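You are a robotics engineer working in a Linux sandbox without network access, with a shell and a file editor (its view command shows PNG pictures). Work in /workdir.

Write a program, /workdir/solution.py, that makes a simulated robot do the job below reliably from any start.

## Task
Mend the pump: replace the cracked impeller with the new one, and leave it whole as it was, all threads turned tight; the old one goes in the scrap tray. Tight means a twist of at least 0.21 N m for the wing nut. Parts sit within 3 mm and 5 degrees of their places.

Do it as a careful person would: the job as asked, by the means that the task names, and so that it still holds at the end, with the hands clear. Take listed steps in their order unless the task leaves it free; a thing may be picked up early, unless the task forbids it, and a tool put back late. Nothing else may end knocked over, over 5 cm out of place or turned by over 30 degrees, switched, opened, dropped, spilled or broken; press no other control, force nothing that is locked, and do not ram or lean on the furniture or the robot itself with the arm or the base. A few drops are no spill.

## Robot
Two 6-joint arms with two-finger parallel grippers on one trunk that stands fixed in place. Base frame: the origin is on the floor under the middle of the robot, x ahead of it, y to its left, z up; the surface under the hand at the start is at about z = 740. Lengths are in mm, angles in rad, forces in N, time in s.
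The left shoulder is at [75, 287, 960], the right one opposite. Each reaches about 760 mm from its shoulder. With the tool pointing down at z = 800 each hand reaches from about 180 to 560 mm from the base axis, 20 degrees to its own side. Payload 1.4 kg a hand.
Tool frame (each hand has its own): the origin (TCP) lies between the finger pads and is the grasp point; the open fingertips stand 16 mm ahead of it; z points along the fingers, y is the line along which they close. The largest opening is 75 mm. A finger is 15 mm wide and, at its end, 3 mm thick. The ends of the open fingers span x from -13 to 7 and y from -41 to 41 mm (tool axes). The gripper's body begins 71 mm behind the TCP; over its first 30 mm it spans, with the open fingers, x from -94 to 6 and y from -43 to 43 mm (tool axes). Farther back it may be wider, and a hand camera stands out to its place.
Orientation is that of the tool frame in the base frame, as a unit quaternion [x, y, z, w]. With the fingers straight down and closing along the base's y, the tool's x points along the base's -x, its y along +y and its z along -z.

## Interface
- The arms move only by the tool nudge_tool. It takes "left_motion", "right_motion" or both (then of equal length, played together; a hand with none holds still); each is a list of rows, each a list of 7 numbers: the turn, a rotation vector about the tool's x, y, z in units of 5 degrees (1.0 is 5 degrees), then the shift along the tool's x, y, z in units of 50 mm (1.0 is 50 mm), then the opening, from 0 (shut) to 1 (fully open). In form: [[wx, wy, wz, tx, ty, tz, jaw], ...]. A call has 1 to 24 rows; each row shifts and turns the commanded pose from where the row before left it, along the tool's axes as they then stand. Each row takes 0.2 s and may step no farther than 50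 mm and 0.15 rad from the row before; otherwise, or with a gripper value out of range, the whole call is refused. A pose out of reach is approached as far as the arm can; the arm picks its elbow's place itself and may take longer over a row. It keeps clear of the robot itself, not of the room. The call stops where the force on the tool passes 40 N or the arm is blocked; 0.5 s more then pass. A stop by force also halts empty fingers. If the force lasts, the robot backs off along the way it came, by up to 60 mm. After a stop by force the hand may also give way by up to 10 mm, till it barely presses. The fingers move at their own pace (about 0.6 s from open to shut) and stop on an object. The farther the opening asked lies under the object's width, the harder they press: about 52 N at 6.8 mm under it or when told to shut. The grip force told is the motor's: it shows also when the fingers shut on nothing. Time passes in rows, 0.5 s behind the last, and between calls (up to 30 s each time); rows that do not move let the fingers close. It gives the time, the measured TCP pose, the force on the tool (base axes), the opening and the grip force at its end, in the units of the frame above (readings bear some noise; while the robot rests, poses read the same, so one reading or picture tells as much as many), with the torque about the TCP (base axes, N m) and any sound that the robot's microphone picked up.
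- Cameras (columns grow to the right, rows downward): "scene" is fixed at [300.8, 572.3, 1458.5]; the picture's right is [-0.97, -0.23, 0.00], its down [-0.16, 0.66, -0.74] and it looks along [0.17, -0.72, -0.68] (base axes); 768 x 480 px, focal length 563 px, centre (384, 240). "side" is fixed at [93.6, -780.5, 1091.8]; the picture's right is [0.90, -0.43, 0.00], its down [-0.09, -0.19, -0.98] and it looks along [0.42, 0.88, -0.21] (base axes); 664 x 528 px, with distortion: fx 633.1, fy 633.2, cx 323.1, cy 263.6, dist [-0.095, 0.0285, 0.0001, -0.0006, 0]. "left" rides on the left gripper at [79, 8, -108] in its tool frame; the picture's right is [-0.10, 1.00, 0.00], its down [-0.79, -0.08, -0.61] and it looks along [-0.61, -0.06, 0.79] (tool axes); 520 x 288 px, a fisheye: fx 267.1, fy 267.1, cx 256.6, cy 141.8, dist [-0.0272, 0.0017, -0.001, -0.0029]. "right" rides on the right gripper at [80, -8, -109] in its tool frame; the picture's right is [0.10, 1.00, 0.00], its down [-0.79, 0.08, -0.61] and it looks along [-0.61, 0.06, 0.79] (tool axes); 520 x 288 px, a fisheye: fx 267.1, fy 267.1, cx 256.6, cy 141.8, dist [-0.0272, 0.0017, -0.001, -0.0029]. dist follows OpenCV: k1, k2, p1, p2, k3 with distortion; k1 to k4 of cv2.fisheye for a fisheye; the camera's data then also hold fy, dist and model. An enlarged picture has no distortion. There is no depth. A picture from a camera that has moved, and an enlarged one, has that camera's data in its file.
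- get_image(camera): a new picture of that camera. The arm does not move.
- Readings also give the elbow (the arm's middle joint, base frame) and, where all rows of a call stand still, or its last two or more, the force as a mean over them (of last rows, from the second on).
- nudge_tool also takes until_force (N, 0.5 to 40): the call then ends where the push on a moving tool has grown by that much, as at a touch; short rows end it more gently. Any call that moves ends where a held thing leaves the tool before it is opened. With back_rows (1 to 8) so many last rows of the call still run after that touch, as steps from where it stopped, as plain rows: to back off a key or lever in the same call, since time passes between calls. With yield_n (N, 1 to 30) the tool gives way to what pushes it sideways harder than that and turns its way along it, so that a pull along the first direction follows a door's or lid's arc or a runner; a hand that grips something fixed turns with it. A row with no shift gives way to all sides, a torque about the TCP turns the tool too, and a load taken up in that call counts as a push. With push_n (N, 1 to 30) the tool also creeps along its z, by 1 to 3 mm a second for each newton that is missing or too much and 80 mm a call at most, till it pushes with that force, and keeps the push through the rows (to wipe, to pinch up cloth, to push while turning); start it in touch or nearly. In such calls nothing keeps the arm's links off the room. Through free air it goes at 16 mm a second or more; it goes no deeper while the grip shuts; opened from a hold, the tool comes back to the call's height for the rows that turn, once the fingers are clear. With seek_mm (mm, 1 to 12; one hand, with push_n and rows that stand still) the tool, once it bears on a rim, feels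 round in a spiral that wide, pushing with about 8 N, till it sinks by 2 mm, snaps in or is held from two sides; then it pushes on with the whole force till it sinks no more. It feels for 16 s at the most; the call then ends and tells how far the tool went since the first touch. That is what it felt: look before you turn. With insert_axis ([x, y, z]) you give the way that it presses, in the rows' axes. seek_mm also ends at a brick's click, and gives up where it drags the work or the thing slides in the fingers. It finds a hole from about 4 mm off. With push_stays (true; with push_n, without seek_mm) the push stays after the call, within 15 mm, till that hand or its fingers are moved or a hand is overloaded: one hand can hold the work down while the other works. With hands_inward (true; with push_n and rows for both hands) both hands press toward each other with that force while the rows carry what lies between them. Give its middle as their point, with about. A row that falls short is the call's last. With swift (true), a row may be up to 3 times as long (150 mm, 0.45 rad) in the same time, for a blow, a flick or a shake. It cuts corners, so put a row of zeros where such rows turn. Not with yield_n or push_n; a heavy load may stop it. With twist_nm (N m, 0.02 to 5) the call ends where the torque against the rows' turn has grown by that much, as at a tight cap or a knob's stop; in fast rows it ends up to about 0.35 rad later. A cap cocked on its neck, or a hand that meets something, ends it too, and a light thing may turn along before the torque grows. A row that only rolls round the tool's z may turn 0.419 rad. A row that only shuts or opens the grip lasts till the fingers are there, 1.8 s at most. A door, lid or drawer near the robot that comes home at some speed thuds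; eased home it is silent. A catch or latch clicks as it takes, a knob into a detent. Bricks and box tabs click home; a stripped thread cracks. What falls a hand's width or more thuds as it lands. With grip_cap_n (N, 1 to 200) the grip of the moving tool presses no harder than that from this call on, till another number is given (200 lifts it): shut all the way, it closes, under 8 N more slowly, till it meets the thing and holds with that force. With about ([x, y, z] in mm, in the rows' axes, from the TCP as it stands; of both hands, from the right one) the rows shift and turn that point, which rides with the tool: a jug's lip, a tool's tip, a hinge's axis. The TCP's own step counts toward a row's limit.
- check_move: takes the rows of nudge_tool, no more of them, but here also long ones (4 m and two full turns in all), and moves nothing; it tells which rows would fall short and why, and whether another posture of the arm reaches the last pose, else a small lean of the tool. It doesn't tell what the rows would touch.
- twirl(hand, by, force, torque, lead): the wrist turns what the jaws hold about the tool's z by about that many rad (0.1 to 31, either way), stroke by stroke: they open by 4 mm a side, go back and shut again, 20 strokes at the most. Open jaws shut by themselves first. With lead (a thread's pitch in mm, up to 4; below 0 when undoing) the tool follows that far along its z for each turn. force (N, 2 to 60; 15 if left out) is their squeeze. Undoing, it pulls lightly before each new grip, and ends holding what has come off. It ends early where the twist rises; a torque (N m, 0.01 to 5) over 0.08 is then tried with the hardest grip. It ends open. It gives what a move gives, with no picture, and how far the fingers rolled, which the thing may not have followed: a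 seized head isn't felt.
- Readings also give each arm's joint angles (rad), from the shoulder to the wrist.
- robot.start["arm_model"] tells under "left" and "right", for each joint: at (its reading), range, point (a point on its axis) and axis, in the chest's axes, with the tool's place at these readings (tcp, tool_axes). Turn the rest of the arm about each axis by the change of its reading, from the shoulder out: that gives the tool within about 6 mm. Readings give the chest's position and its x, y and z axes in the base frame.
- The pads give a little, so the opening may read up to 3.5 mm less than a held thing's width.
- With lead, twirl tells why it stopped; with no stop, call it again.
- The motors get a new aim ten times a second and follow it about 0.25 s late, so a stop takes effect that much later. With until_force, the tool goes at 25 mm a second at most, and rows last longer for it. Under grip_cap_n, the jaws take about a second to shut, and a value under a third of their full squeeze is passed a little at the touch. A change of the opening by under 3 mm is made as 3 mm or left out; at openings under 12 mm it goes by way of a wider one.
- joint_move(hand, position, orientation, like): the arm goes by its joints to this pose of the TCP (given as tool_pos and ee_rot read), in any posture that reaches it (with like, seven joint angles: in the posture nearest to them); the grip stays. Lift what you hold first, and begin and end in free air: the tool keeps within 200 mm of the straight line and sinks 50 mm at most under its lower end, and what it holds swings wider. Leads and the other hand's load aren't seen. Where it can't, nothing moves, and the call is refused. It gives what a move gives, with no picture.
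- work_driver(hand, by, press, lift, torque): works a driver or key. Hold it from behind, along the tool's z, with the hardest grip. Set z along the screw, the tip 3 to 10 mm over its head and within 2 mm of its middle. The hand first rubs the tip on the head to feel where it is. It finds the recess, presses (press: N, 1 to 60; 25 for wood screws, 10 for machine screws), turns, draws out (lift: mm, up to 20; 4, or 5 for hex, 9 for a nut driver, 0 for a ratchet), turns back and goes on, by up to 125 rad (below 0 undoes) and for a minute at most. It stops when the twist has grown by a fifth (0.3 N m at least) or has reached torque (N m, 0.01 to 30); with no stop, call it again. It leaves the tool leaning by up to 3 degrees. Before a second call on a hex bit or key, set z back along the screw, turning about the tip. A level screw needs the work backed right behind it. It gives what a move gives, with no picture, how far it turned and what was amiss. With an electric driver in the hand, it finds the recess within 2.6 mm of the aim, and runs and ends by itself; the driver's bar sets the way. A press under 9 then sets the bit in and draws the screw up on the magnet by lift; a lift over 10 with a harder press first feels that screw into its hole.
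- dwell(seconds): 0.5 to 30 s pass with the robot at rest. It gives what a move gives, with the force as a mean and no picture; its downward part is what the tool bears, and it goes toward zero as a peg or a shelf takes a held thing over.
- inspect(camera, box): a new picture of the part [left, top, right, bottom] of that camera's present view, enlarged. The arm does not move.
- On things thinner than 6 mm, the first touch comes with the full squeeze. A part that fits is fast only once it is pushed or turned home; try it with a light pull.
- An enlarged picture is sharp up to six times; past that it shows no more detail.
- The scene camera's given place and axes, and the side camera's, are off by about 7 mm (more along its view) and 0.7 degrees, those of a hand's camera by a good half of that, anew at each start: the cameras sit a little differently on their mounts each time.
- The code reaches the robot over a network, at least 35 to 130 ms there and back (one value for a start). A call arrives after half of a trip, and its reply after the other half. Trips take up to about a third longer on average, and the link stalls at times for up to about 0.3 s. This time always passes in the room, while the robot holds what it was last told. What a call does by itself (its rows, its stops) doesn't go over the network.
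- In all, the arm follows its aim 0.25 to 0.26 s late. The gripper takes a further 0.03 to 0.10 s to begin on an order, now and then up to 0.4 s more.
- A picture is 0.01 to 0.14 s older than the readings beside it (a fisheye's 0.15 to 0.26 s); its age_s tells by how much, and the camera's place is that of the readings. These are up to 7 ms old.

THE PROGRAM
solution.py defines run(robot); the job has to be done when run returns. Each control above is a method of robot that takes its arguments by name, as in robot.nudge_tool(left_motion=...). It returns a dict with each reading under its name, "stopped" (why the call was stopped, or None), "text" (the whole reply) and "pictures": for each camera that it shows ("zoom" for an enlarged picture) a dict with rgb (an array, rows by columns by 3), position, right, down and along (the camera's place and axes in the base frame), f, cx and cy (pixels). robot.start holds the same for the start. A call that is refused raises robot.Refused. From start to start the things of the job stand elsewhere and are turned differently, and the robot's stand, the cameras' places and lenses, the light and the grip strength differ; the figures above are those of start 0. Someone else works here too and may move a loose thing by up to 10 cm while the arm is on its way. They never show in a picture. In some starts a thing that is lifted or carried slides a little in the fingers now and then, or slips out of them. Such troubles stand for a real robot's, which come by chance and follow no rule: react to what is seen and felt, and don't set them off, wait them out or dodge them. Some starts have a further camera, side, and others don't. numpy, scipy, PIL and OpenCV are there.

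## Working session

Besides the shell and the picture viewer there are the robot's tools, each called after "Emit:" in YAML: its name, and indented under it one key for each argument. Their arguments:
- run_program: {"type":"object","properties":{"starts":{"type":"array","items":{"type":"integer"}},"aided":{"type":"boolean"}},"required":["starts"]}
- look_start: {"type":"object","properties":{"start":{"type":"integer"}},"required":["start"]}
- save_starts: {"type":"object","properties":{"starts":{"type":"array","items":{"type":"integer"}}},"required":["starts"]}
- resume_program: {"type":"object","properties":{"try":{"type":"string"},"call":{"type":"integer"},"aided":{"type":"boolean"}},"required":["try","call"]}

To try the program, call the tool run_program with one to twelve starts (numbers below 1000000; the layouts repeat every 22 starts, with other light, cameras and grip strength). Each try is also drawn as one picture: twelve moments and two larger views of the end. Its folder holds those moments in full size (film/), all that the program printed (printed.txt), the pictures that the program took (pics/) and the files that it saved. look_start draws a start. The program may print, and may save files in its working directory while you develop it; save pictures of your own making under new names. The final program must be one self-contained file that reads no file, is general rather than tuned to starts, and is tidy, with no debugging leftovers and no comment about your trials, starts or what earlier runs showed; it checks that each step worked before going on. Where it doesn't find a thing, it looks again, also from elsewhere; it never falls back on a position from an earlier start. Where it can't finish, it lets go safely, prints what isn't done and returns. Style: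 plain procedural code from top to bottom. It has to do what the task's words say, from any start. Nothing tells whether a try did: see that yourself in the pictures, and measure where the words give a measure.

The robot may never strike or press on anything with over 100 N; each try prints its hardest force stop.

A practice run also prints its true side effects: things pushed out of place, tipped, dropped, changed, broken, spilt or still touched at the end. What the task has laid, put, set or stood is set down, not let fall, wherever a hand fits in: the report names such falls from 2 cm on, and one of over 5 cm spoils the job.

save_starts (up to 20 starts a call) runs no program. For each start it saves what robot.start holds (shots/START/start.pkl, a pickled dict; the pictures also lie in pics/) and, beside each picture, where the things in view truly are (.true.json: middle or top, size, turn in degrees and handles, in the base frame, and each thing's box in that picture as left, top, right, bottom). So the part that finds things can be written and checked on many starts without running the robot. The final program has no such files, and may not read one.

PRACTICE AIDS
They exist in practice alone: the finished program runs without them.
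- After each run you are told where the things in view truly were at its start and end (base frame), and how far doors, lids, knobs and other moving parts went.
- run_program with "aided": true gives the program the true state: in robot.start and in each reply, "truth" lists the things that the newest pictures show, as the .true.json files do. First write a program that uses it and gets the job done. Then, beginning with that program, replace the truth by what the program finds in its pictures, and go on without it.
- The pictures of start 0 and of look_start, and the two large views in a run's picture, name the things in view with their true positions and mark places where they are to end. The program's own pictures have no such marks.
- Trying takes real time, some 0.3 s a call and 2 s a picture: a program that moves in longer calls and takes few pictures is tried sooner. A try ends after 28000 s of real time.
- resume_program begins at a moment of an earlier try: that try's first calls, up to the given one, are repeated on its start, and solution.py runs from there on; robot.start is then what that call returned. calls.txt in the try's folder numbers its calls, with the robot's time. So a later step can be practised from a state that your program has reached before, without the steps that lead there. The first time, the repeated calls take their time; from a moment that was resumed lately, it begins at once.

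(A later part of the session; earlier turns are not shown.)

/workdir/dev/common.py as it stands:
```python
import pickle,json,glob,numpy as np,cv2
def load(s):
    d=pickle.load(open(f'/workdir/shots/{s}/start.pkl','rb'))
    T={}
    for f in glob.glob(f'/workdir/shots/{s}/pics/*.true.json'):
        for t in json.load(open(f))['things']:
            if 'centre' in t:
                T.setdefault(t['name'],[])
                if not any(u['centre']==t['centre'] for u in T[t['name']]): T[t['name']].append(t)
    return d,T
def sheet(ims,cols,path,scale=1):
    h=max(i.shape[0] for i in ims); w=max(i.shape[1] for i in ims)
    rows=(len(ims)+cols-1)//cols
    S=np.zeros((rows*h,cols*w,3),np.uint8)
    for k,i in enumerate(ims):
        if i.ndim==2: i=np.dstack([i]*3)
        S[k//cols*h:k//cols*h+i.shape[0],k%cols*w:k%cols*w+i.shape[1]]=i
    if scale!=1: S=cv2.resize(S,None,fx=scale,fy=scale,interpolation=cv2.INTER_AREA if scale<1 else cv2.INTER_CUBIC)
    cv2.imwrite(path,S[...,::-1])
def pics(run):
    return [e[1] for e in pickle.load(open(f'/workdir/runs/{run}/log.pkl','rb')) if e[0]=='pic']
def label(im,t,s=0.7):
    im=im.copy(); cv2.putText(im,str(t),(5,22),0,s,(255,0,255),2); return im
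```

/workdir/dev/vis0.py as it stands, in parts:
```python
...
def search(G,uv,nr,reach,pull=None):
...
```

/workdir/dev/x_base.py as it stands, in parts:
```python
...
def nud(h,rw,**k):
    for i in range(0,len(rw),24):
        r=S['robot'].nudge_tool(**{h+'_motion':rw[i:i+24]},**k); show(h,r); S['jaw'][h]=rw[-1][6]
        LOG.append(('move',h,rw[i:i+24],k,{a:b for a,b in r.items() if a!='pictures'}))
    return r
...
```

```bash
mkdir -p /workdir/src && cd /workdir/src && cat > a_geo.py <<'EOF'
import cv2
import numpy as np
from scipy.spatial import ConvexHull
from scipy.spatial.transform import Rotation

# ---------------------------------------------------------------- frames


def turn(vector):
    return cv2.Rodrigues(np.array(vector, float))[0]


def frame(rotation=np.eye(3), place=(0, 0, 0)):
    pose = np.eye(4)
    pose[:3, :3], pose[:3, 3] = rotation, place
    return pose


def at(x=0, y=0, z=0, yaw=0):
    return frame(turn([0, 0, np.radians(yaw)]), (x, y, z))


def inv(pose):
    return frame(pose[:3, :3].T, -pose[:3, :3].T @ pose[:3, 3])


def apply(pose, points):
    return np.asarray(points) @ pose[:3, :3].T + pose[:3, 3]


def bump(pose, step):
    """Shift a pose and turn it about its own origin, both in the outer axes."""
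    return frame(turn(step[3:]) @ pose[:3, :3], pose[:3, 3] + step[:3])


def offset(goal, pose):
    """The step with which bump takes pose to goal."""
    return np.r_[goal[:3, 3] - pose[:3, 3], Rotation.from_matrix(goal[:3, :3] @ pose[:3, :3].T).as_rotvec()]


def line(start, goal, stride=30.0, swing=0.12):
    """Evenly spaced poses on the straight way, without the start."""
    step = offset(goal, start)
    count = int(np.ceil(max(np.linalg.norm(step[:3]) / stride, np.linalg.norm(step[3:]) / swing, 1e-6)))
    return [bump(start, step * (i + 1) / count) for i in range(count)]


def pointing(yaw, lean):
    """Tool axes: fingers down, leaning toward the heading yaw, closing across it (degrees)."""
    return at(yaw=yaw) @ frame(turn([0, -np.radians(lean), 0]) @ np.diag([-1.0, 1, -1]))


def yaw_of(pose):
    return np.degrees(np.arctan2(-pose[0, 1], pose[1, 1]))


def tilt_of(pose):
    return np.degrees(np.arccos(np.clip(pose[2, 2], -1, 1)))


def wrap(angle, period=360):
    return (angle + period / 2) % period - period / 2


def lever(arm):
    """Maps a step of one point of a body to the step of the point that lies arm farther on."""
    matrix = np.eye(6)
    matrix[:3, 3:] = np.cross(np.eye(3), arm).T
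    return matrix

EOF
cat > b_arm.py <<'EOF'

# ---------------------------------------------------------------- arms

HANDS = ('left', 'right')
SIDE = {'left': 1, 'right': -1}
JOINTS = [0, 1, 3, 4, 5, 6]
FRICTION = np.array([4.5, 15, 11, 8, 7, 5.5]) / 1000  # how far each joint trails its aim, rad
ARM = {}
JOB = {}


class Trouble(Exception):
    """A step did not work out."""


def forward(hand, q):
    """Tool pose as the motors read it, in the base frame, and its Jacobian."""
    arm = ARM[hand]
    rotation, shift = JOB['chest'][:3, :3], JOB['chest'][:3, 3]
    axes, points = [], []
    for axis, point, angle in zip(arm['axes'], arm['points'], q - arm['zero']):
        axes.append(rotation @ axis)
        points.append(rotation @ point + shift)
        rotation = rotation @ turn(axis * angle)
        shift = points[-1] - rotation @ point
    pose = frame(rotation, shift) @ arm['tool']
    return pose, np.r_[np.cross(axes, pose[:3, 3] - points).T, np.array(axes).T]


def inverse(hand, goal, q):
    """Joint angles near q at which the motors read goal, or None."""
    for _ in range(25):
        pose, jacobian = forward(hand, q)
        change = np.linalg.lstsq(jacobian, offset(goal, pose), rcond=None)[0]
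        q = q + change * min(1, 0.4 / max(abs(change).max(), 1e-9))
        if abs(change).max() < 1e-4:
            return q
    return None


# What parts the true tool pose from its reading: joint offsets, the stand and the tool's seat.
SPREAD = np.r_[[0.035] * 6, [12] * 3, [0.04] * 3, [2] * 3, [0.005] * 3]
LOCAL_SPREAD, LOCAL_RANGE = 0.004, 0.45


def influence(pose, jacobian):
    return np.c_[jacobian, lever(pose[:3, 3] - apply(JOB['stand'], [0, 0, 850])), np.kron(np.eye(2), pose[:3, :3])]


def error_at(hand, q):
    """Step from the read to the true tool pose, as learnt from the pictures so far."""
    arm = ARM[hand]
    if not arm['sightings']:
        return np.zeros(6)
    pose, jacobian = forward(hand, q)
    near = np.exp(-0.5 * ((arm['seen_at'] - q) ** 2).sum(1) / LOCAL_RANGE ** 2)
    return influence(pose, jacobian) @ arm['overall'] + jacobian @ (near @ arm['local'])


def learn(hand, q, true_pose, noise):
    """Add a sighting of the true tool pose to the arm's error model, a Gaussian process."""
    arm = ARM[hand]
    pose, jacobian = forward(hand, q)
    axes = np.kron(np.eye(2), JOB['stand'][:3, :3])
    noise = axes @ noise @ axes.T + jacobian @ jacobian.T * 0.0008 ** 2
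    arm['sightings'].append((q, offset(JOB['stand'] @ true_pose, pose), influence(pose, jacobian), noise))
    angles, errors, effects, noises = (np.array(column) for column in zip(*arm['sightings']))
    effect = effects.reshape(-1, len(SPREAD))
    near = np.exp(-0.5 * ((angles[:, None] - angles) ** 2).sum(2) / LOCAL_RANGE ** 2)
    kernel = effect * SPREAD ** 2 @ effect.T + LOCAL_SPREAD ** 2 * np.kron(near, np.ones((6, 6))) * (effect[:, :6] @ effect[:, :6].T)
    for i, block in enumerate(noises):
        kernel[6 * i:6 * i + 6, 6 * i:6 * i + 6] += block
    weights = np.linalg.solve(kernel, errors.ravel())
    arm['seen_at'] = angles
    arm['overall'] = SPREAD ** 2 * (effect.T @ weights)
    arm['local'] = LOCAL_SPREAD ** 2 * np.einsum('nij,ni->nj', effects[:, :, :6], weights.reshape(-1, 6))


def tool_pose(hand, q=None):
    """True tool pose in the pump's frame."""
    q = ARM[hand]['q'] if q is None else q
    return inv(JOB['stand']) @ bump(forward(hand, q)[0], error_at(hand, q))


def joints_for(hand, goal, q=None):
    """Joint angles that truly bring the tool to goal (pump's frame), or None."""
    q = ARM[hand]['q'] if q is None else q
    for _ in range(3):
        q = inverse(hand, bump(JOB['stand'] @ goal, -error_at(hand, q)), q)
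        if q is None:
            return None
    return q


def room(hand, q):
    """How far the joints are from their ends and the elbow from being stretched, rad."""
    if q is None:
        return -1.0
    low, high = ARM[hand]['range'].T
    return min((q - low).min(), (high - q).min(), 0.6 * (STRETCHED - q[2]))


STRETCHED = 2.9


def note(reply):
    for hand in HANDS:
        arm = ARM[hand]
        q = np.array(reply[hand + '_joint angles'])[JOINTS]
        arm['q'] = inverse(hand, frame(forward(hand, q)[0][:3, :3], reply[hand + '_tool_pos']), q)
        arm['gap'], arm['grip'] = reply[hand + '_finger_gap'], reply[hand + '_grip_force']
        axes = JOB['stand'][:3, :3].T
        arm['force'], arm['torque'] = axes @ reply[hand + '_contact_force'], axes @ reply[hand + '_wrist_torque']
    return reply['stopped']


def camera_frame(picture):
    axes = np.array([picture['right'], picture['down'], picture['along']]).T
    return frame(Rotation.from_matrix(axes).as_matrix(), picture['position'])


def set_up(robot):
    start = robot.start
    JOB.clear()
    JOB.update(robot=robot, stand=np.eye(4), chest=frame(np.array(start['chest axes']).T, start['chest position']))
    for hand in HANDS:
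        model = start['arm_model'][hand]
        axes = np.array(model['axis'])[JOINTS]
        ARM[hand] = dict(axes=axes / np.linalg.norm(axes, axis=1)[:, None], points=np.array(model['point'])[JOINTS],
                         zero=np.array(model['at'])[JOINTS], range=np.array(model['range'])[JOINTS],
                         tool=frame(Rotation.from_matrix(np.array(model['tool_axes']).T).as_matrix(), model['tcp']),
                         sightings=[], jaw=1.0, holds=None)
    note(start)
    for hand in HANDS:
        arm = ARM[hand]
        arm['aim'] = forward(hand, arm['q'])[0]
        arm['told_mount'] = inv(arm['aim']) @ camera_frame(start['pictures'][hand])
        arm['mount'] = arm['told_mount']


def play(hand, aims, gap=None, **options):
    """Send the arm through aims (poses as the motors read them). Tells why it was stopped, if so."""
    arm = ARM[hand]
    if gap is not None:
        arm['jaw'] = float(np.clip(gap / 75, 0, 1))
    poses = [arm['aim']]
    for aim in aims:
        poses += line(poses[-1], aim, 45, 0.145)
    for first in range(0, len(poses) - 1, 24):
        part = poses[first:first + 25]
        steps = [offset(inv(a) @ b, np.eye(4)) for a, b in zip(part, part[1:])]
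        rows = [[*(np.degrees(step[3:]) / 5).tolist(), *(step[:3] / 50).tolist(), arm['jaw']] for step in steps]
        stopped = note(JOB['robot'].nudge_tool(**{hand + '_motion': rows}, **options))
        arm['aim'] = part[-1]
        if stopped:
            reached = forward(hand, arm['q'])[0]
            way = [pose for a, b in zip(part, part[1:]) for pose in line(a, b, 0.5, 0.005)]
            arm['aim'] = min(way, key=lambda pose: np.linalg.norm(offset(pose, reached) * [1, 1, 1, 200, 200, 200]))
            return stopped
    return None


def lead(hand, angles):
    """Aims that run ahead of a way through the joint angles by what friction holds back."""
    aims, last, push = [], ARM[hand]['q'], np.zeros(6)
    for q in angles:
        push = np.clip(push + (q - last) / (0.35 * FRICTION), -1, 1)
        aims.append(forward(hand, q + push * FRICTION)[0])
        last = q
    return aims


def trace(hand, poses):
    angles = [ARM[hand]['q']]
    for pose in poses:
        angles.append(joints_for(hand, pose, angles[-1]))
        if room(hand, angles[-1]) < 0:
            raise Trouble('a pose is out of the %s hand\'s reach' % hand)
    return angles[1:]


def follow(hand, poses, gap=None, **options):
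    """Move the tool through true poses in the pump's frame, and rest on the last."""
    angles = trace(hand, poses)
    aims = lead(hand, angles)
    return play(hand, aims + [aims[-1], forward(hand, angles[-1])[0]], gap, **options)


def move(hand, goal, gap=None, stride=25.0, **options):
    return follow(hand, line(tool_pose(hand), goal, stride), gap, **options)


def swing(hand, q, gap=None):
    """Go to these joint angles, all joints evenly."""
    start = ARM[hand]['q']
    count = int(np.ceil(abs(q - start).max() / 0.09)) + 1
    aims = lead(hand, np.linspace(start, q, count + 1)[1:])
    return play(hand, aims + [aims[-1], forward(hand, q)[0]], gap)


def jaws(hand, gap, rows=4, **options):
    return play(hand, [ARM[hand]['aim']] * rows, gap, **options)

EOF
cat > c_vis.py <<'EOF'

# ---------------------------------------------------------------- shapes and edges


def ring(radius, z, x=0, y=0, count=48, phase=0):
    angles = np.arange(count) * 2 * np.pi / count + phase
    return np.c_[x + radius * np.cos(angles), y + radius * np.sin(angles), np.full(count, z)]


def box(half_x, half_y, low, high, x=0, y=0):
    return np.array([[x + a * half_x, y + b * half_y, z] for a in (-1, 1) for b in (-1, 1) for z in (low, high)], float)


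def solid(*corners, tracked=True, hides=True):
    """The convex body round these corners. Its edges are looked for if it is tracked."""
    points = np.vstack(corners).astype(float)
    hull = ConvexHull(points)
    planes = hull.equations
    edges = np.array([(face[k - 1], face[k - 2], i, other[k]) for i, (face, other) in enumerate(zip(hull.simplices, hull.neighbors))
                      for k in range(3) if other[k] > i and planes[i, :3] @ planes[other[k], :3] < 1 - 1e-7])
    return dict(starts=points[edges[:, 0]], ends=points[edges[:, 1]], near=planes[edges[:, 2]], far=planes[edges[:, 3]],
                planes=np.unique(planes.round(6), axis=0), middle=points.mean(0),
                radius=np.linalg.norm(points - points.mean(0), axis=1).max(), tracked=tracked, hides=hides)


def placed(solids, pose):
    back = inv(pose)
    return [dict(body, **{key: apply(pose, body[key]) for key in ('starts', 'ends', 'middle')},
                 **{key: body[key] @ back for key in ('near', 'far', 'planes')}) for body in solids]


def hidden(solids, eye, points, margin=0.15):
    """Which of the points lie behind one of the solids."""
    behind = np.zeros(len(points), bool)
    rays = (points - eye) / np.linalg.norm(points - eye, axis=1)[:, None]
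    for body in solids:
        way = body['middle'] - eye
        which = np.flatnonzero(~behind & (way @ way - (rays @ way) ** 2 < body['radius'] ** 2))
        if body['hides'] and len(which):
            planes = body['planes']
            a = planes[:, :3] @ eye + planes[:, 3] + margin
            b = points[which] @ planes[:, :3].T + planes[:, 3] + margin
            crossing = a / np.where(a == b, 1e-9, a - b)
            enters = np.where((a > 0) & (b <= 0), crossing, 0).max(1)
            leaves = np.where((a <= 0) & (b > 0), crossing, 1).min(1)
            behind[which] = (enters < leaves) & ~((a > 0) & (b > 0)).any(1)
    return behind


def outline(solids, eye, spacing):
    """Points on the visible outlines and creases, spacing rad apart, and the edges' directions."""
    points, directions = [], []
    for body in solids:
        if body['tracked']:
            near, far = (body[key][:, :3] @ eye + body[key][:, 3] > 0 for key in ('near', 'far'))
            sharp = (body['near'][:, :3] * body['far'][:, :3]).sum(1) < 0.8
            shown = (near != far) | (near & far & sharp)
            starts, spans = body['starts'][shown], (body['ends'] - body['starts'])[shown]
            rays = starts + spans / 2 - eye
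            lengths = np.linalg.norm(np.cross(spans, rays), axis=1) / (rays ** 2).sum(1) / spacing
            sums = np.r_[0, np.cumsum(lengths)]
            marks = np.arange(0.5, sums[-1])
            edge = np.searchsorted(sums, marks) - 1
            points.append(starts[edge] + spans[edge] * ((marks - sums[edge]) / lengths[edge])[:, None])
            directions.append(spans[edge] / np.linalg.norm(spans[edge], axis=1)[:, None])
    points, directions = np.vstack(points), np.vstack(directions)
    free = ~hidden(solids, eye, points)
    return points[free], directions[free]


def project(picture, points):
    """Pixels of points given in the camera's frame."""
    radius = np.maximum(np.hypot(points[..., 0], points[..., 1]), 1e-9)
    if picture.get('model') == 'fisheye':
        angle = np.arctan2(radius, points[..., 2])
        scale = angle * np.polyval([*picture['dist'][::-1], 1], np.minimum(angle ** 2, 2)) / radius
    else:
        scale = 1 / np.maximum(points[..., 2], 1e-3)
    return np.stack([picture['cx'] - 0.5 + picture['f'] * points[..., 0] * scale,
                     picture['cy'] - 0.5 + picture.get('fy', picture['f']) * points[..., 1] * scale], -1)


def rays_of(picture, pixels):
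    """Unit rays through pixels, in the camera's frame."""
    flat = (np.asarray(pixels, float) + 0.5 - [picture['cx'], picture['cy']]) / [picture['f'], picture.get('fy', picture['f'])]
    radius = np.maximum(np.linalg.norm(flat, axis=-1, keepdims=True), 1e-9)
    angle = np.arctan(radius)
    if picture.get('model') == 'fisheye':
        for _ in range(6):
            angle = radius / np.polyval([*picture['dist'][::-1], 1], angle ** 2)
    return np.concatenate([flat / radius * np.sin(angle), np.cos(angle)], -1)


def in_view(picture, points):
    pixels = project(picture, points)
    inside = (points[..., 2] > 10) & (pixels > 4).all(-1) & (pixels < np.array(picture['rgb'].shape[1::-1]) - 5).all(-1)
    return pixels, inside


def slopes(picture, blur):
    """Gradients of brightness and of two colour contrasts along the columns and the rows."""
    if ('slopes', blur) not in picture:
        red, green, blue = np.sqrt(cv2.GaussianBlur(picture['rgb'].astype(np.float32), (0, 0), blur) + 8).transpose(2, 0, 1)
        layers = np.dstack([(red + green + blue) / 3, (red - blue) * 1.2, red + blue - 2 * green])
        picture['slopes', blur] = cv2.Sobel(layers, -1, 1, 0, scale=1 / 8), cv2.Sobel(layers, -1, 0, 1, scale=1 / 8)
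    return picture['slopes', blur]


def model_edges(picture, solids, pose, others, spacing):
    """Edge points of solids at pose that the picture can show: points, pixels and normals."""
    camera = picture['pose']
    points, directions = outline(solids, apply(inv(pose), camera[:3, 3]), spacing / picture['f'])
    points, directions = apply(pose, points), directions @ pose[:3, :3].T
    pixels, inside = in_view(picture, apply(inv(camera), points))
    inside[inside] = ~hidden(others, camera[:3, 3], points[inside])
    points, directions, pixels = points[inside], directions[inside], pixels[inside]
    along = project(picture, apply(inv(camera), points + 0.1 * directions)) - pixels
    return points, pixels, along[:, ::-1] * [1, -1] / np.maximum(np.linalg.norm(along, axis=1), 1e-9)[:, None]


def nearest_edges(picture, pixels, normals, reach, brighter=False):
    """Distance along each normal to the likeliest edge, and how clear that edge is (0 to 1)."""
    steps = np.arange(-reach, reach + 0.01, 0.5)
    columns, rows = (pixels.T[:, :, None] + normals.T[:, :, None] * steps).astype(np.float32)
    dx, dy = (cv2.remap(layer, columns, rows, cv2.INTER_CUBIC) for layer in slopes(picture, picture['blur']))
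    nx, ny = normals.T[:, :, None, None]
    across, along = dx * nx + dy * ny, dx * ny - dy * nx
    if brighter:
        strength = clear = np.maximum(across[..., 0], 0)
        score = strength[:, 1:-1]
    else:
        strength = np.sqrt((across ** 2).sum(2))
        clear = np.sqrt(np.maximum(strength ** 2 - 4 * (along ** 2).sum(2), 0))
        score = (clear / (clear + 0.3) * np.exp(-0.5 * (steps / (0.6 * reach)) ** 2))[:, 1:-1]
    peak = (strength[:, 1:-1] > strength[:, :-2]) & (strength[:, 1:-1] >= strength[:, 2:])
    i, j = np.arange(len(pixels)), (score * peak).argmax(1)
    before, top, after = strength[i, j], strength[i, j + 1], strength[i, j + 2]
    distance = steps[j + 1] + 0.5 * np.clip(0.5 * (before - after) / np.minimum(before - 2 * top + after, -1e-6), -0.5, 0.5)
    return distance, np.clip((clear[i, j + 1] * peak[i, j] - 0.06) / 0.25, 0, 1)


def edge_rates(picture, points, pixels, normals, origin):
    """Pixels that each edge point moves along its normal for a step of the body about origin."""
    back = inv(picture['pose'])
    rates = np.stack([((project(picture, apply(back, points + 0.01 * axis)) - pixels) * normals).sum(1) / 0.01 for axis in np.eye(3)], 1)
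    return np.c_[rates, np.cross(points - origin, rates)]


def robust_step(rates, distances, weights, reach, stiffness, drift):
    step = np.zeros(6)
    for i in range(8):
        trust = weights / (1 + ((distances - rates @ step) / max(0.5 * reach * 0.75 ** i, 0.6)) ** 2) ** 2 / 6
        information = rates.T @ (rates * trust[:, None]) + stiffness
        step = np.linalg.solve(information, rates.T @ (trust * distances) - stiffness @ drift)
    return step, information


def fit(pictures, solids, pose, spread, others=(), reaches=(8, 6, 4, 3, 3), expected=None):
    """Lay solids on the pictures' edges. spread: how far pose may be off, along and about the
    outer axes. Gives the pose, the share of edge points that were found, and the pose's covariance."""
    expected = pose if expected is None else expected
    stiffness = np.diag(np.array(spread, float) ** -2)
    share, information = 0.0, stiffness
    for reach in reaches:
        found = []
        for picture in pictures:
            points, pixels, normals = model_edges(picture, solids, pose, [*others, *picture['hand']], 4)
            if len(points):
                found.append((edge_rates(picture, points, pixels, normals, pose[:3, 3]), *nearest_edges(picture, pixels, normals, reach)))
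        if sum(len(rates) for rates, _, _ in found) < 12:
            return pose, 0.0, np.linalg.inv(stiffness)
        rates, distances, weights = (np.concatenate(column) for column in zip(*found))
        step, information = robust_step(rates, distances, weights, reach, stiffness, offset(pose, expected))
        pose = bump(pose, step)
        share = (weights * (abs(distances - rates @ step) < 1.2)).mean()
    return pose, share, np.linalg.inv(information)


def edge_maps(picture):
    """For each of 12 directions, how near each pixel is to an edge with that normal."""
    if 'maps' not in picture:
        dx, dy = slopes(picture, 1.5)
        maps = []
        for angle in np.arange(12) * np.pi / 12:
            nx, ny = np.cos(angle), np.sin(angle)
            clear = np.sqrt(np.maximum(((dx * nx + dy * ny) ** 2 - 4 * (dx * ny - dy * nx) ** 2).sum(2), 0))
            maps.append(cv2.GaussianBlur((clear / (clear + 0.2)).astype(np.float32), (0, 0), 1.5))
        picture['maps'] = np.array(maps)
    return picture['maps']


def scores(picture, edges, origin, steps):
    """How well the edge points lie on the picture's edges after each of the steps about origin."""
    points, _, normals = edges
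    direction = np.round(np.arctan2(normals[:, 1], normals[:, 0]) / np.pi * 12).astype(int) % 12
    moved = (points - origin) @ Rotation.from_rotvec(steps[:, 3:]).as_matrix().transpose(0, 2, 1) + origin + steps[:, None, :3]
    pixels, inside = in_view(picture, apply(inv(picture['pose']), moved))
    pixels = np.round(pixels * inside[..., None]).astype(int)
    return (edge_maps(picture)[direction, pixels[..., 1], pixels[..., 0]] * inside).mean(1)


def hunt(picture, solids, pose, spread, others=(), count=2500):
    """Random search for a pose near enough for fit to take over."""
    edges = model_edges(picture, solids, pose, [*others, *picture['hand']], 7)
    if len(edges[0]) < 12:
        return pose
    edges = [column[::len(column) // 250 + 1] for column in edges]
    chance = np.random.default_rng(0)
    steps = np.r_[np.zeros((1, 6)), chance.normal(size=(count, 6)) * spread]
    for i in range(7):
        best = steps[np.argsort(-scores(picture, edges, pose[:3, 3], steps))[:30]]
        steps = np.r_[best, np.repeat(best, 20, 0) + chance.normal(size=(600, 6)) * spread * 0.3 * 0.7 ** i]
    return bump(pose, best[0])

EOF
cat > d_parts.py <<'EOF'

# ---------------------------------------------------------------- the parts, in mm

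MAT, SEAT = 752.0, 832.0  # heights of the board's mat and of the housing's top
STUDS = (58.0, -58.0)


def pipe(sign, *sections):
    return solid(*(ring(radius, sign * x, count=24)[:, [2, 0, 1]] + [0, 0, 815] for radius, x in sections))


def pump_body():
    parts = [solid(box(65, 85, MAT, 761)), solid(ring(39.8, 761), ring(39.8, 767.2)),
             solid(ring(21, 767.2), ring(21, 794.2)), solid(ring(37.8, 794.2), ring(37.8, SEAT))]
    for s in (-1, 1):
        parts += [pipe(s, (12.76, 30), (12.76, 47.2)), pipe(s, (9.8, 47.2), (9.8, 53.2)), pipe(s, (10.9, 53.2), (9.16, 67.4)),
                  solid(*(box(x, 0, 822.6, SEAT, y=s * y) for x, y in ((14.9, 34), (8.9, 61.9), (4, 67)))),
                  solid(box(3.8, 400, MAT, 755, x=s * 171.2)), solid(box(167.4, 4, MAT, 755, y=s * 396))]
        parts += [solid(*(ring(4.6, z, s * 23.4, t * 23.4, 6) for z in (767.2, 772.4))) for t in (-1, 1)]
    return parts


def finger_shapes(gap):
    tip = [[x, y, 16] for x in (-6.4, 4.95) for y in (0, 2.95)] + [[4.81, y, 14] for y in (0, 3.37)]
    knee = [[4.99, 0.25, -10.94], [4.99, 7.71, -10.94], [-29.4, 0.25, -10.94], [-29.4, 2, -10.94]]
    root = [[5.28, 2.16, -35], [5.28, 17.54, -35], [-42.9, 2.16, -35], [-42.9, 4, -35]]
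    return [solid((np.array(corners) + [0, gap / 2, 0]) * [1, s, 1]) for s in (-1, 1) for corners in (tip + knee, knee + root)]


def hand_shapes(gap):
    """Somewhat more than the gripper hides from its own camera."""
    tip, knee, root = box(7, 3.5, 17.5, 17.5, -0.5, 1.5), box(19, 5.5, -11, -11, -12, 4), box(52, 18, -60, -60, -42, 16)
    return [solid((np.r_[a, b] + [0, gap / 2, 0]) * [1, s, 1]) for s in (-1, 1) for a, b in ((tip, knee), (knee, root))] + \
        [solid(box(52, 60, -130, -55, -42))]


BODY = pump_body()
COVER = [solid(*(ring(radius, z, 0, y) for z in (0, 4) for radius, y in ((38, 0), (9.86, 58), (9.86, -58)))),
         solid(ring(15.37, 4), ring(15.37, 20.8), ring(13.2, 23))]
NUT = [solid(ring(7.6, 0, count=24), ring(7.6, 10.1, count=24)), solid(box(1.8, 16, 2, 21), tracked=False)]
SHAPES = {'cover': COVER, 'left nut': NUT, 'right nut': NUT}

EOF
cat > e_look.py <<'EOF'

# ---------------------------------------------------------------- looking

PLACE = {}  # where each loose part is, in the pump's frame; a held one is left out


def aim_picture(picture):
    """Give a hand's picture the camera's pose and the hand's shapes, by the present error model."""
    hand = picture['of']
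    tool = tool_pose(hand, picture['q'])
    picture['pose'] = tool @ ARM[hand]['mount']
    picture['hand'] = placed(hand_shapes(picture['gap']), tool)
    return picture


def snap(hand, window=None):
    arm = ARM[hand]
    if window is None:
        picture = dict(JOB['robot'].get_image(camera=hand)['pictures'][hand], blur=0.8)
    else:
        picture = dict(JOB['robot'].inspect(camera=hand, box=[int(edge) for edge in window])['pictures']['zoom'], blur=1.0)
    q = inverse(hand, camera_frame(picture) @ inv(arm['told_mount']), arm['q'])
    picture.update(of=hand, q=q, gap=arm['gap'])
    return aim_picture(picture)


def zoom(hand, point, radius):
    """An enlarged picture of what lies within radius of a point."""
    lens = JOB['robot'].start['pictures'][hand]
    seen = apply(inv(tool_pose(hand) @ ARM[hand]['mount']), point)
    half = int(np.clip(lens['f'] * radius / np.linalg.norm(seen), 35, 130))
    column, row = np.clip(project(lens, seen), half, np.array(lens['rgb'].shape[1::-1]) - half).astype(int)
    return snap(hand, [column - half, row - half, column + half, row + half])


def calibrate(hand):
    """Find where the hand's camera truly sits, from the dark fingers' outlines at three openings."""
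    arm = ARM[hand]
    pictures = []
    for gap, window in ((15, (200, 50, 320, 170)), (38, (200, 50, 320, 170)), (75, (170, 20, 350, 200))):
        jaws(hand, gap, 5)
        pictures.append(snap(hand, window))
    shift = np.eye(4)
    for reach in (40, 30, 20, 12, 8, 6, 4, 3, 3):
        found = []
        for picture in pictures:
            picture['pose'] = arm['told_mount']
            shapes, eye = placed(finger_shapes(picture['gap']), shift), picture['pose'][:3, 3]
            points, pixels, normals = model_edges(picture, shapes, np.eye(4), [], 4)
            before, after = (hidden(shapes, eye, apply(picture['pose'], 400 * rays_of(picture, pixels + s * normals)), 0) for s in (-1.5, 1.5))
            keep = (before != after) & (apply(inv(shift), points)[:, 2] > -33)
            points, pixels, normals = points[keep], pixels[keep], (normals * np.where(before, 1, -1)[:, None])[keep]
            found.append((edge_rates(picture, points, pixels, normals, eye), *nearest_edges(picture, pixels, normals, reach, True)))
        rates, distances, weights = (np.concatenate(column) for column in zip(*found))
        step, _ = robust_step(rates, distances, weights, reach, np.diag([3.0 ** -2] * 3 + [0.005 ** -2] * 3), offset(shift @ at(*eye), at(*eye)))
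        shift = bump(at(*eye), step) @ inv(at(*eye)) @ shift
    arm['mount'] = inv(shift) @ arm['told_mount']
    return (weights * (abs(distances) < 1)).mean()


def loose_shapes(*left_out):
    shapes = [body for name, pose in PLACE.items() if name not in left_out for body in placed(SHAPES[name], pose)]
    for hand in HANDS:
        if ARM[hand]['holds'] and ARM[hand]['holds'] not in left_out:
            shapes += placed(SHAPES[ARM[hand]['holds']], tool_pose(hand) @ ARM[hand]['grasp'])
    return shapes


def bearings(pictures, doubt=0):
    """Fit the pump to a hand's pictures and learn from it where the tool truly is."""
    hand, q = pictures[0]['of'], pictures[0]['q']
    pivot = at(z=SEAT)
    shapes, others = placed(BODY + loose_shapes(*(name for name in SHAPES if name not in JOB['fixed'])), inv(pivot)), loose_shapes(*JOB['fixed'])
    spread = np.array([1, 1, 1, 0.005, 0.005, 0.005])
    pose = hunt(pictures[0], shapes, pivot, spread * doubt, others) if doubt else pivot
    pose, share, covariance = fit(pictures, shapes, pose, spread * max(2 * doubt, 6), others, expected=pivot)
    if share > 0.3:
        tool = pivot @ inv(pose) @ tool_pose(hand, q)
        carry = lever(tool[:3, 3] - pivot[:3, 3])
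        learn(hand, q, tool, carry @ covariance @ carry.T)
        for picture in pictures:
            aim_picture(picture)
    return share, offset(pose, pivot)

EOF
cat > ../dev/harness.py <<'EOF'

# ======== dev harness
import pickle, os, sys, time, builtins
np.set_printoptions(precision=2, suppress=True, linewidth=220)
DEV = dict(n=0, log=[], out=None, truth={}, t0=time.time())
def say(*a):
    if DEV['out'] is None: DEV['out'] = open('log.txt', 'w')
    print(f"#{DEV['n']}", *[round(float(x), 2) if isinstance(x, (float, np.floating)) else x for x in a], file=DEV['out'], flush=True)
def deg(x): return np.r_[x[:3], np.degrees(x[3:])]
def desc(T):
    return f"{T[:3,3].round(1)} yaw {yaw_of(T):.1f} tilt {min(tilt_of(T),180-tilt_of(T)):.1f}"
def take_truth(r):
    for t in r.get('truth') or []:
        if 'centre' in t or 'name' in t:
            key = t['name']
            DEV['truth'].setdefault(key, [])
    if r.get('truth'):
        DEV['last'] = r['truth']
class Spy:
    def __init__(self, robot):
        self.robot = robot; self.start = robot.start; self.Refused = robot.Refused; take_truth(robot.start)
    def __getattr__(self, name):
        def call(**k):
            r = getattr(self.robot, name)(**k); DEV['n'] += 1; DEV['reply'] = r; take_truth(r)
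            if name not in ('get_image', 'inspect', 'check_move'):
                hs = [h for h in HANDS if h + '_motion' in k] or [k.get('hand', 'right')]; h = hs[0]
                extra = [l for l in r['text'].split('\n') if l and not l.startswith(('time:', 'left_', 'right_', 'chest', 'left joints', 'right joints'))]
                if DEV.get('verbose') or extra:
                    say('  ', name, h, len(k.get(h + '_motion', [])), {a: b for a, b in k.items() if 'motion' not in a} or '', 't', r['time'], r[h + '_tool_pos'], 'F', r[h + '_contact_force'], 'T', r[h + '_wrist_torque'], 'gap', r[h + '_finger_gap'], r[h + '_grip_force'], [e[:150] for e in extra] or '')
            return r
        return call
def keep(picture, tag=''):
    os.makedirs('k', exist_ok=True)
    p = {a: b for a, b in picture.items() if a != 'maps' and not isinstance(a, tuple)}
    p['rgb'] = cv2.imencode('.png', p['rgb'])[1]
    p.update(tag=tag, truth=DEV.get('last'), mount=ARM[p['of']]['mount'] if p.get('of') in ARM else None, place=dict(PLACE), stand=JOB['stand'], holds=ARM[p['of']]['holds'] if p.get('of') in ARM else None, grasp=ARM[p['of']].get('grasp') if p.get('of') in ARM else None)
    pickle.dump(p, open(f"k/{DEV['n']:04d}_{tag}.pkl", 'wb')); return picture
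def checkpoint(name):
    st = dict(ARM=ARM, JOB={a: b for a, b in JOB.items() if a != 'robot'}, PLACE=PLACE, n=DEV['n'], start={a: b for a, b in JOB['robot'].start.items()})
    pickle.dump(st, open(f'cp_{name}.pkl', 'wb')); say('checkpoint', name)
def restore(robot, path):
    st = pickle.load(open('/workdir/runs/' + path, 'rb'))
    ARM.update(st['ARM']); JOB.update(st['JOB']); PLACE.update(st['PLACE']); DEV['n'] = st['n']
    spy = Spy(robot); spy.start = st['start']; JOB['robot'] = spy; return spy
def truths(*names):
    return [(t['name'], t.get('centre'), {a: b for a, b in t.items() if a not in ('name', 'centre', 'box', 'box_px')}) for t in DEV.get('last', []) if any(n in t['name'] for n in names)]
def state(hand, tag=''):
    a = ARM[hand]; say(tag, desc(tool_pose(hand)), 'F', a['force'], 'T', a['torque'], 'gap', a['gap'], a['grip'])
EOF
cd /workdir; python3 - <<'EOF'
import json,pickle
d=pickle.load(open('shots/0/start.pkl','rb'));print([k for k in d], d['chest axes'])
for t in json.load(open('shots/0/pics/000_scene.true.json'))['things']: print(t)
print({k:v for k,v in d['pictures']['left'].items() if k!='rgb'})
import sys;sys.path.insert(0,'dev')
exec(open('src/a_geo.py').read()+open('src/b_arm.py').read())
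class R: start=d
set_up(R)
for q3 in np.arange(2.3,3.1,.1):
    q=np.array([0,.5,q3,0,1.57,0]);T,J=forward('right',q);print(round(q3,2),np.linalg.det(J)/1e4)
print(ARM['right']['told_mount'].round(3))
EOF
```

```text
['stopped', 'text', 'time', 'left_tool_pos', 'left_ee_rot', 'left_contact_force', 'left_wrist_torque', 'left_finger_gap', 'left_grip_force', 'left_joint angles', 'left_elbow', 'right_tool_pos', 'right_ee_rot', 'right_contact_force', 'right_wrist_torque', 'right_finger_gap', 'right_grip_force', 'right_joint angles', 'right_elbow', 'chest position', 'chest axes', 'pictures', 'arm_model'] [[1.0, -0.0002, 0.0], [0.0002, 1.0, 0.0], [0.0, 0.0, 1.0]]
{'name': 'new impeller', 'centre': [436.0, 197.0, 774.0], 'size': [57.0, 50.0, 44.0], 'yaw': -101.0, 'tilt': 0, 'foot_top_z': [752.0, 796.0], 'box': [327, 390, 370, 435]}
{'name': 'pump cover', 'centre': [455.0, -50.0, 843.0], 'size': [136.0, 76.0, 23.0], 'yaw': -90.0, 'tilt': 0, 'foot_top_z': [832.0, 855.0], 'box': [353, 226, 401, 284]}
{'name': 'wing nut', 'centre': [455.0, 8.0, 846.0], 'size': [32.0, 15.0, 21.0], 'yaw': -90.0, 'tilt': 0, 'foot_top_z': [836.0, 857.0], 'box': [363, 261, 373, 281]}
{'name': 'wing nut', 'centre': [455.0, -108.0, 846.0], 'size': [32.0, 15.0, 21.0], 'yaw': -90.0, 'tilt': 0, 'foot_top_z': [836.0, 857.0], 'box': [381, 213, 390, 231]}
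{'name': 'scrap tray', 'top': [525.0, -280.0, 756.0], 'size': [112.0, 92.0], 'yaw': -90.0}
{'name': 'pump body', 'centre': [455.0, -50.0, 801.0], 'size': [170.0, 134.0, 98.0], 'yaw': -90.0, 'tilt': 0, 'foot_top_z': [752.0, 850.0], 'box': [326, 221, 424, 331]}
{'name': 'pump work board', 'centre': [455.0, -50.0, 750.0], 'size': [800.0, 350.0, 20.0], 'yaw': -90.0, 'tilt': 0, 'foot_top_z': [740.0, 760.0], 'box': [174, 145, 485, 480]}
{'name': 'scrap tray', 'centre': [525.0, -280.0, 764.0], 'size': [120.0, 100.0, 25.0], 'yaw': -90.0, 'tilt': 0, 'foot_top_z': [752.0, 777.0], 'box': [339, 169, 401, 220]}
{'position': array([ 179.2,  101. , 1119.8]), 'right': array([0.1017, 0.9948, 0.001 ]), 'down': array([ 0.7766, -0.08  ,  0.625 ]), 'along': array([ 0.6218, -0.0628, -0.7806]), 'f': 267.1, 'cx': 256.6, 'cy': 141.8, 'fy': 267.1, 'dist': array([-0.0272,  0.0017, -0.001 , -0.0029]), 'model': 'fisheye', 'age_s': 0.233}
2.3 -1822.743765462869
2.4 -1557.2599952979251
2.5 -1290.5801986501876
2.6 -1031.598569165224
2.7 -788.6775160986185
2.8 -569.333888810849
2.9 -379.9609621108242
3.0 -225.59704961139684
3.1 -109.74973501741374
[[ 9.80000e-02 -7.86000e-01 -6.10000e-01  8.05200e+01]
 [ 9.95000e-01  7.90000e-02  5.80000e-02 -7.78600e+00]
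 [ 3.00000e-03 -6.13000e-01  7.90000e-01 -1.09215e+02]
 [ 0.00000e+00  0.00000e+00  0.00000e+00  1.00000e+00]]
```

```bash
cd /workdir; python3 - <<'EOF'
s=open('src/b_arm.py').read()
s=s.replace("0.6 * (STRETCHED - q[2]))\n\n\nSTRETCHED = 2.9\n","0.6 * (q[2] - STRETCHED))\n")
s=s.replace("ARM = {}\n","STRETCHED = 0.3  # the elbow's reading with the arm all but straight\nARM = {}\n")
open('src/b_arm.py','w').write(s)
EOF
cat > build.sh <<'EOF'
#!/bin/bash
# usage: build.sh experiment.py
cd /workdir; cat src/[a-x]_*.py dev/harness.py "$@" > solution.py; python3 -m py_compile solution.py
EOF
chmod +x build.sh
cat > dev/common_x.py <<'EOF'
def begin(robot):
    robot = Spy(robot); set_up(robot)
    c = [t for t in robot.start['truth'] if t['name'] == 'pump body'][0]['centre']
    JOB['stand'] = at(c[0], c[1]); JOB['fixed'] = {'cover', 'left nut', 'right nut'}
    PLACE.update({'cover': at(z=SEAT), 'left nut': at(0, 58, 836), 'right nut': at(0, -58, 836)})
    for hand in HANDS:
        swing(hand, joints_for(hand, inv(JOB['stand']) @ at(330, SIDE[hand] * 250, 900) @ pointing(0, 0)))
    for hand in HANDS:
        say('calibrate', hand, calibrate(hand), deg(offset(ARM[hand]['mount'], ARM[hand]['told_mount'])))
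    return robot
def view(hand, tag, doubt=0, point=None, radius=40):
    ps = [snap(hand)]
    if point is not None: ps.append(zoom(hand, point, radius))
    s, x = bearings(ps, doubt); say('bearings', tag, s, deg(x), desc(tool_pose(hand)))
    for i, p in enumerate(ps): keep(p, f'{tag}{i}')
    return ps
EOF
cat > dev/e4.py <<'EOF'
def run(robot):
    robot = begin(robot)
    h = 'right'
    move(h, at(-90, -110, 920) @ pointing(35, 15)); view(h, 'far', 8)
    N = np.array([0, -58, 846.])
    for i, (yaw, lean, back) in enumerate([(0, 20, 50), (0, 20, 30), (30, 20, 30), (60, 20, 30), (90, 20, 30), (90, 45, 30), (45, 45, 30), (0, 45, 40), (-30, 30, 30), (90, 10, 25)]):
        T = at(*N) @ pointing(yaw, lean) @ at(z=-back)
        say('room', room(h, joints_for(h, T)))
        try: move(h, T)
        except Trouble as e: say(e); continue
        say('err', deg(offset(T, tool_pose(h))))
        view(h, f'n{i}_', 2, N, 25)
    move(h, at(-90, -110, 920) @ pointing(35, 15))
    checkpoint('a')
EOF
./build.sh dev/common_x.py dev/e4.py
```

```text
(no output)
```

Emit:
run_program:
  starts: [0]
  aided: true

```text
start 0: the program ran to its end; ended at 50 s after 47 calls; force stops 0; side effects: none; picture: runs/008_start0/film.png
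truly, at the start (base frame, mm): new impeller middle [436.0, 197.0, 774.0], turned -101.0 degrees; pump cover middle [455.0, -50.0, 843.0], turned -90.0 degrees; wing nut middle [455.0, 8.0, 846.0], turned -90.0 degrees; wing nut middle [455.0, -108.0, 846.0], turned -90.0 degrees; scrap tray top [525.0, -280.0, 756.0], turned -90.0 degrees; pump body middle [455.0, -50.0, 801.0], turned -90.0 degrees; pump work board middle [455.0, -50.0, 750.0], turned -90.0 degrees; scrap tray middle [525.0, -280.0, 764.0], turned -90.0 degrees
truly, at the end (base frame, mm): new impeller middle [436.0, 197.0, 774.0], turned -101.0 degrees; pump cover middle [455.0, -50.0, 843.0], turned -90.0 degrees; wing nut middle [455.0, 8.0, 846.0], turned -90.0 degrees; wing nut middle [455.0, -108.0, 846.0], turned -90.0 degrees; scrap tray top [525.0, -280.0, 756.0], turned -90.0 degrees; pump body middle [455.0, -50.0, 801.0], turned -90.0 degrees; pump work board middle [455.0, -50.0, 750.0], turned -90.0 degrees; scrap tray middle [525.0, -280.0, 764.0], turned -90.0 degrees; lamp work board middle [450.0, -50.0, 516.0], turned -90.0 degrees; pump leaflet middle [779.0, -47.0, 873.0], turned -90.0 degrees
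```

```bash
cd /workdir; cat runs/008_start0/log.txt; cat > dev/kv.py <<'EOF'
import glob,pickle,sys,re
for f in sorted(glob.glob('/workdir/src/[a-x]_*.py')): exec(open(f).read())
from common import sheet,label
np.set_printoptions(precision=2,suppress=True,linewidth=220)
def deg(x): return np.r_[x[:3],np.degrees(x[3:])]
def desc(T): return f"{T[:3,3].round(1)} yaw {yaw_of(T):.1f} tilt {min(tilt_of(T),180-tilt_of(T)):.1f}"
def kept(run,pat=''):
    out=[]
    for f in sorted(glob.glob(f'/workdir/runs/{run}*/k/*.pkl')):
        if re.search(pat,f.split('/')[-1]):
            p=pickle.load(open(f,'rb'));p['rgb']=cv2.imdecode(p['rgb'],1);p['file']=f.split('/')[-1][:-4];p['run']=f.split('/')[-3];out.append(p)
    return out
def draw(p,items,scale=1,im=None,col=(0,255,0),gap=3):
    if im is None: im=cv2.resize(p['rgb'],None,fx=scale,fy=scale,interpolation=cv2.INTER_CUBIC)
    for solids,T in items:
        _,px,_=model_edges(p,solids,T,p.get('hand',[]),gap/scale)
        for u,v in np.round((px+.5)*scale-.5).astype(int): im[v,u]=col
    return im
def crop(p,P,r,size=400):
    Q=apply(inv(p['pose']),P);u,v=project(p,Q);s=size/2/(p['f']*r/np.linalg.norm(Q))
    q=dict(p);q['rgb']=cv2.warpAffine(p['rgb'],np.array([[s,0,size/2-.5-s*u],[0,s,size/2-.5-s*v]]),(size,size),flags=cv2.INTER_CUBIC)
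    q['f']=p['f']*s;q['cx']=(p['cx']-.5-u)*s+size/2;q['cy']=(p['cy']-.5-v)*s+size/2
    if 'fy' in p:q['fy']=p['fy']*s
    return {a:b for a,b in q.items() if a!='maps' and not isinstance(a,tuple)}
EOF
cd dev; python3 -c "
from kv import *
P=kept('008','n\d_1');sheet([label(p['rgb'],p['file']) for p in P],4,'../v/a.png',.8)"
```

```text
#8 calibrate left 0.8 [ 8.16 -2.26 -6.85  0.13 -0.01 -0.08]
#14 calibrate right 0.87 [-1.99 -1.14 -2.55 -0.19  0.13 -0.19]
#16 bearings far 0.73 [ 5.41  6.39  6.5   2.05  0.47 -1.68] [ -93.1 -116.6  917.2] yaw 36.7 tilt 14.1
#16 room 0.74
#17 err [ 1.9  -0.53  1.59 -0.13 -0.1  -0.22]
#19 bearings n0_ 0.66 [-1.82 -0.13 -0.56  0.27 -0.83 -0.24] [-16.  -57.1 892.5] yaw 0.4 tilt 19.1
#19 room 0.78
#20 err [ 0.18 -0.52 -1.28 -0.03 -0.18 -0.16]
#22 bearings n1_ 0.56 [ 0.53 -1.68  0.6   0.19  0.43 -0.19] [-11.3 -56.4 875. ] yaw 0.3 tilt 20.1
#22 room 0.78
#23 err [ 1.85  0.2   2.38  0.19 -0.18 -0.01]
#25 bearings n2_ 0.6 [-0.31 -1.22 -1.8  -0.03 -0.72 -0.2 ] [ -9.7 -62.1 873.7] yaw 30.2 tilt 19.2
#25 room 0.77
#26 err [ 1.26 -0.25  0.23  0.04 -0.31  0.06]
#28 bearings n3_ 0.67 [-1.32 -0.89  0.14 -0.03  0.11 -0.1 ] [ -5.1 -65.8 873.8] yaw 60.0 tilt 19.9
#28 room 0.61
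#29 err [ 0.38 -0.93  0.49  0.17 -0.11 -0.21]
#31 bearings n4_ 0.59 [-0.1   1.14 -1.   -0.05  0.19 -0.05] [ -0.4 -68.4 874.6] yaw 90.2 tilt 19.9
#31 room 0.74
#32 err [ 2.52  0.72  2.98  0.34 -0.32 -0.18]
#34 bearings n5_ 0.62 [-3.09 -1.22 -0.02 -0.86  0.02  0.35] [  0.  -79.2 863.1] yaw 89.8 tilt 45.5
#34 room 0.87
#35 err [ 0.89  0.4   1.65  0.09 -0.27 -0.27]
#37 bearings n6_ 0.56 [-1.99  0.64  0.53  0.01  0.27  0.04] [-14.2 -74.  865. ] yaw 45.2 tilt 44.9
#37 room 0.91
#38 err [ 0.83 -0.02  0.    0.03 -0.12 -0.28]
#40 bearings n7_ 0.62 [-0.89 -1.26  1.03  0.19 -0.84  0.04] [-28.1 -56.6 874. ] yaw 0.3 tilt 44.1
#40 room 0.8
#41 err [ 0.96 -1.18  0.01  0.1  -0.12 -0.25]
#43 bearings n8_ 0.58 [ 0.49 -1.42  0.3   0.23  0.11  0.13] [-14.6 -47.9 871.8] yaw -29.7 tilt 30.1
#43 room 0.51
#44 err [-0.2   0.5  -0.86  0.07  0.17  0.15]
#46 bearings n9_ 0.53 [-0.2   0.46 -0.41 -0.36  0.02  0.43] [ -0.  -63.4 871.5] yaw 89.5 tilt 10.2
#47 checkpoint a<string>:3: SyntaxWarning: invalid escape sequence '\d'
```

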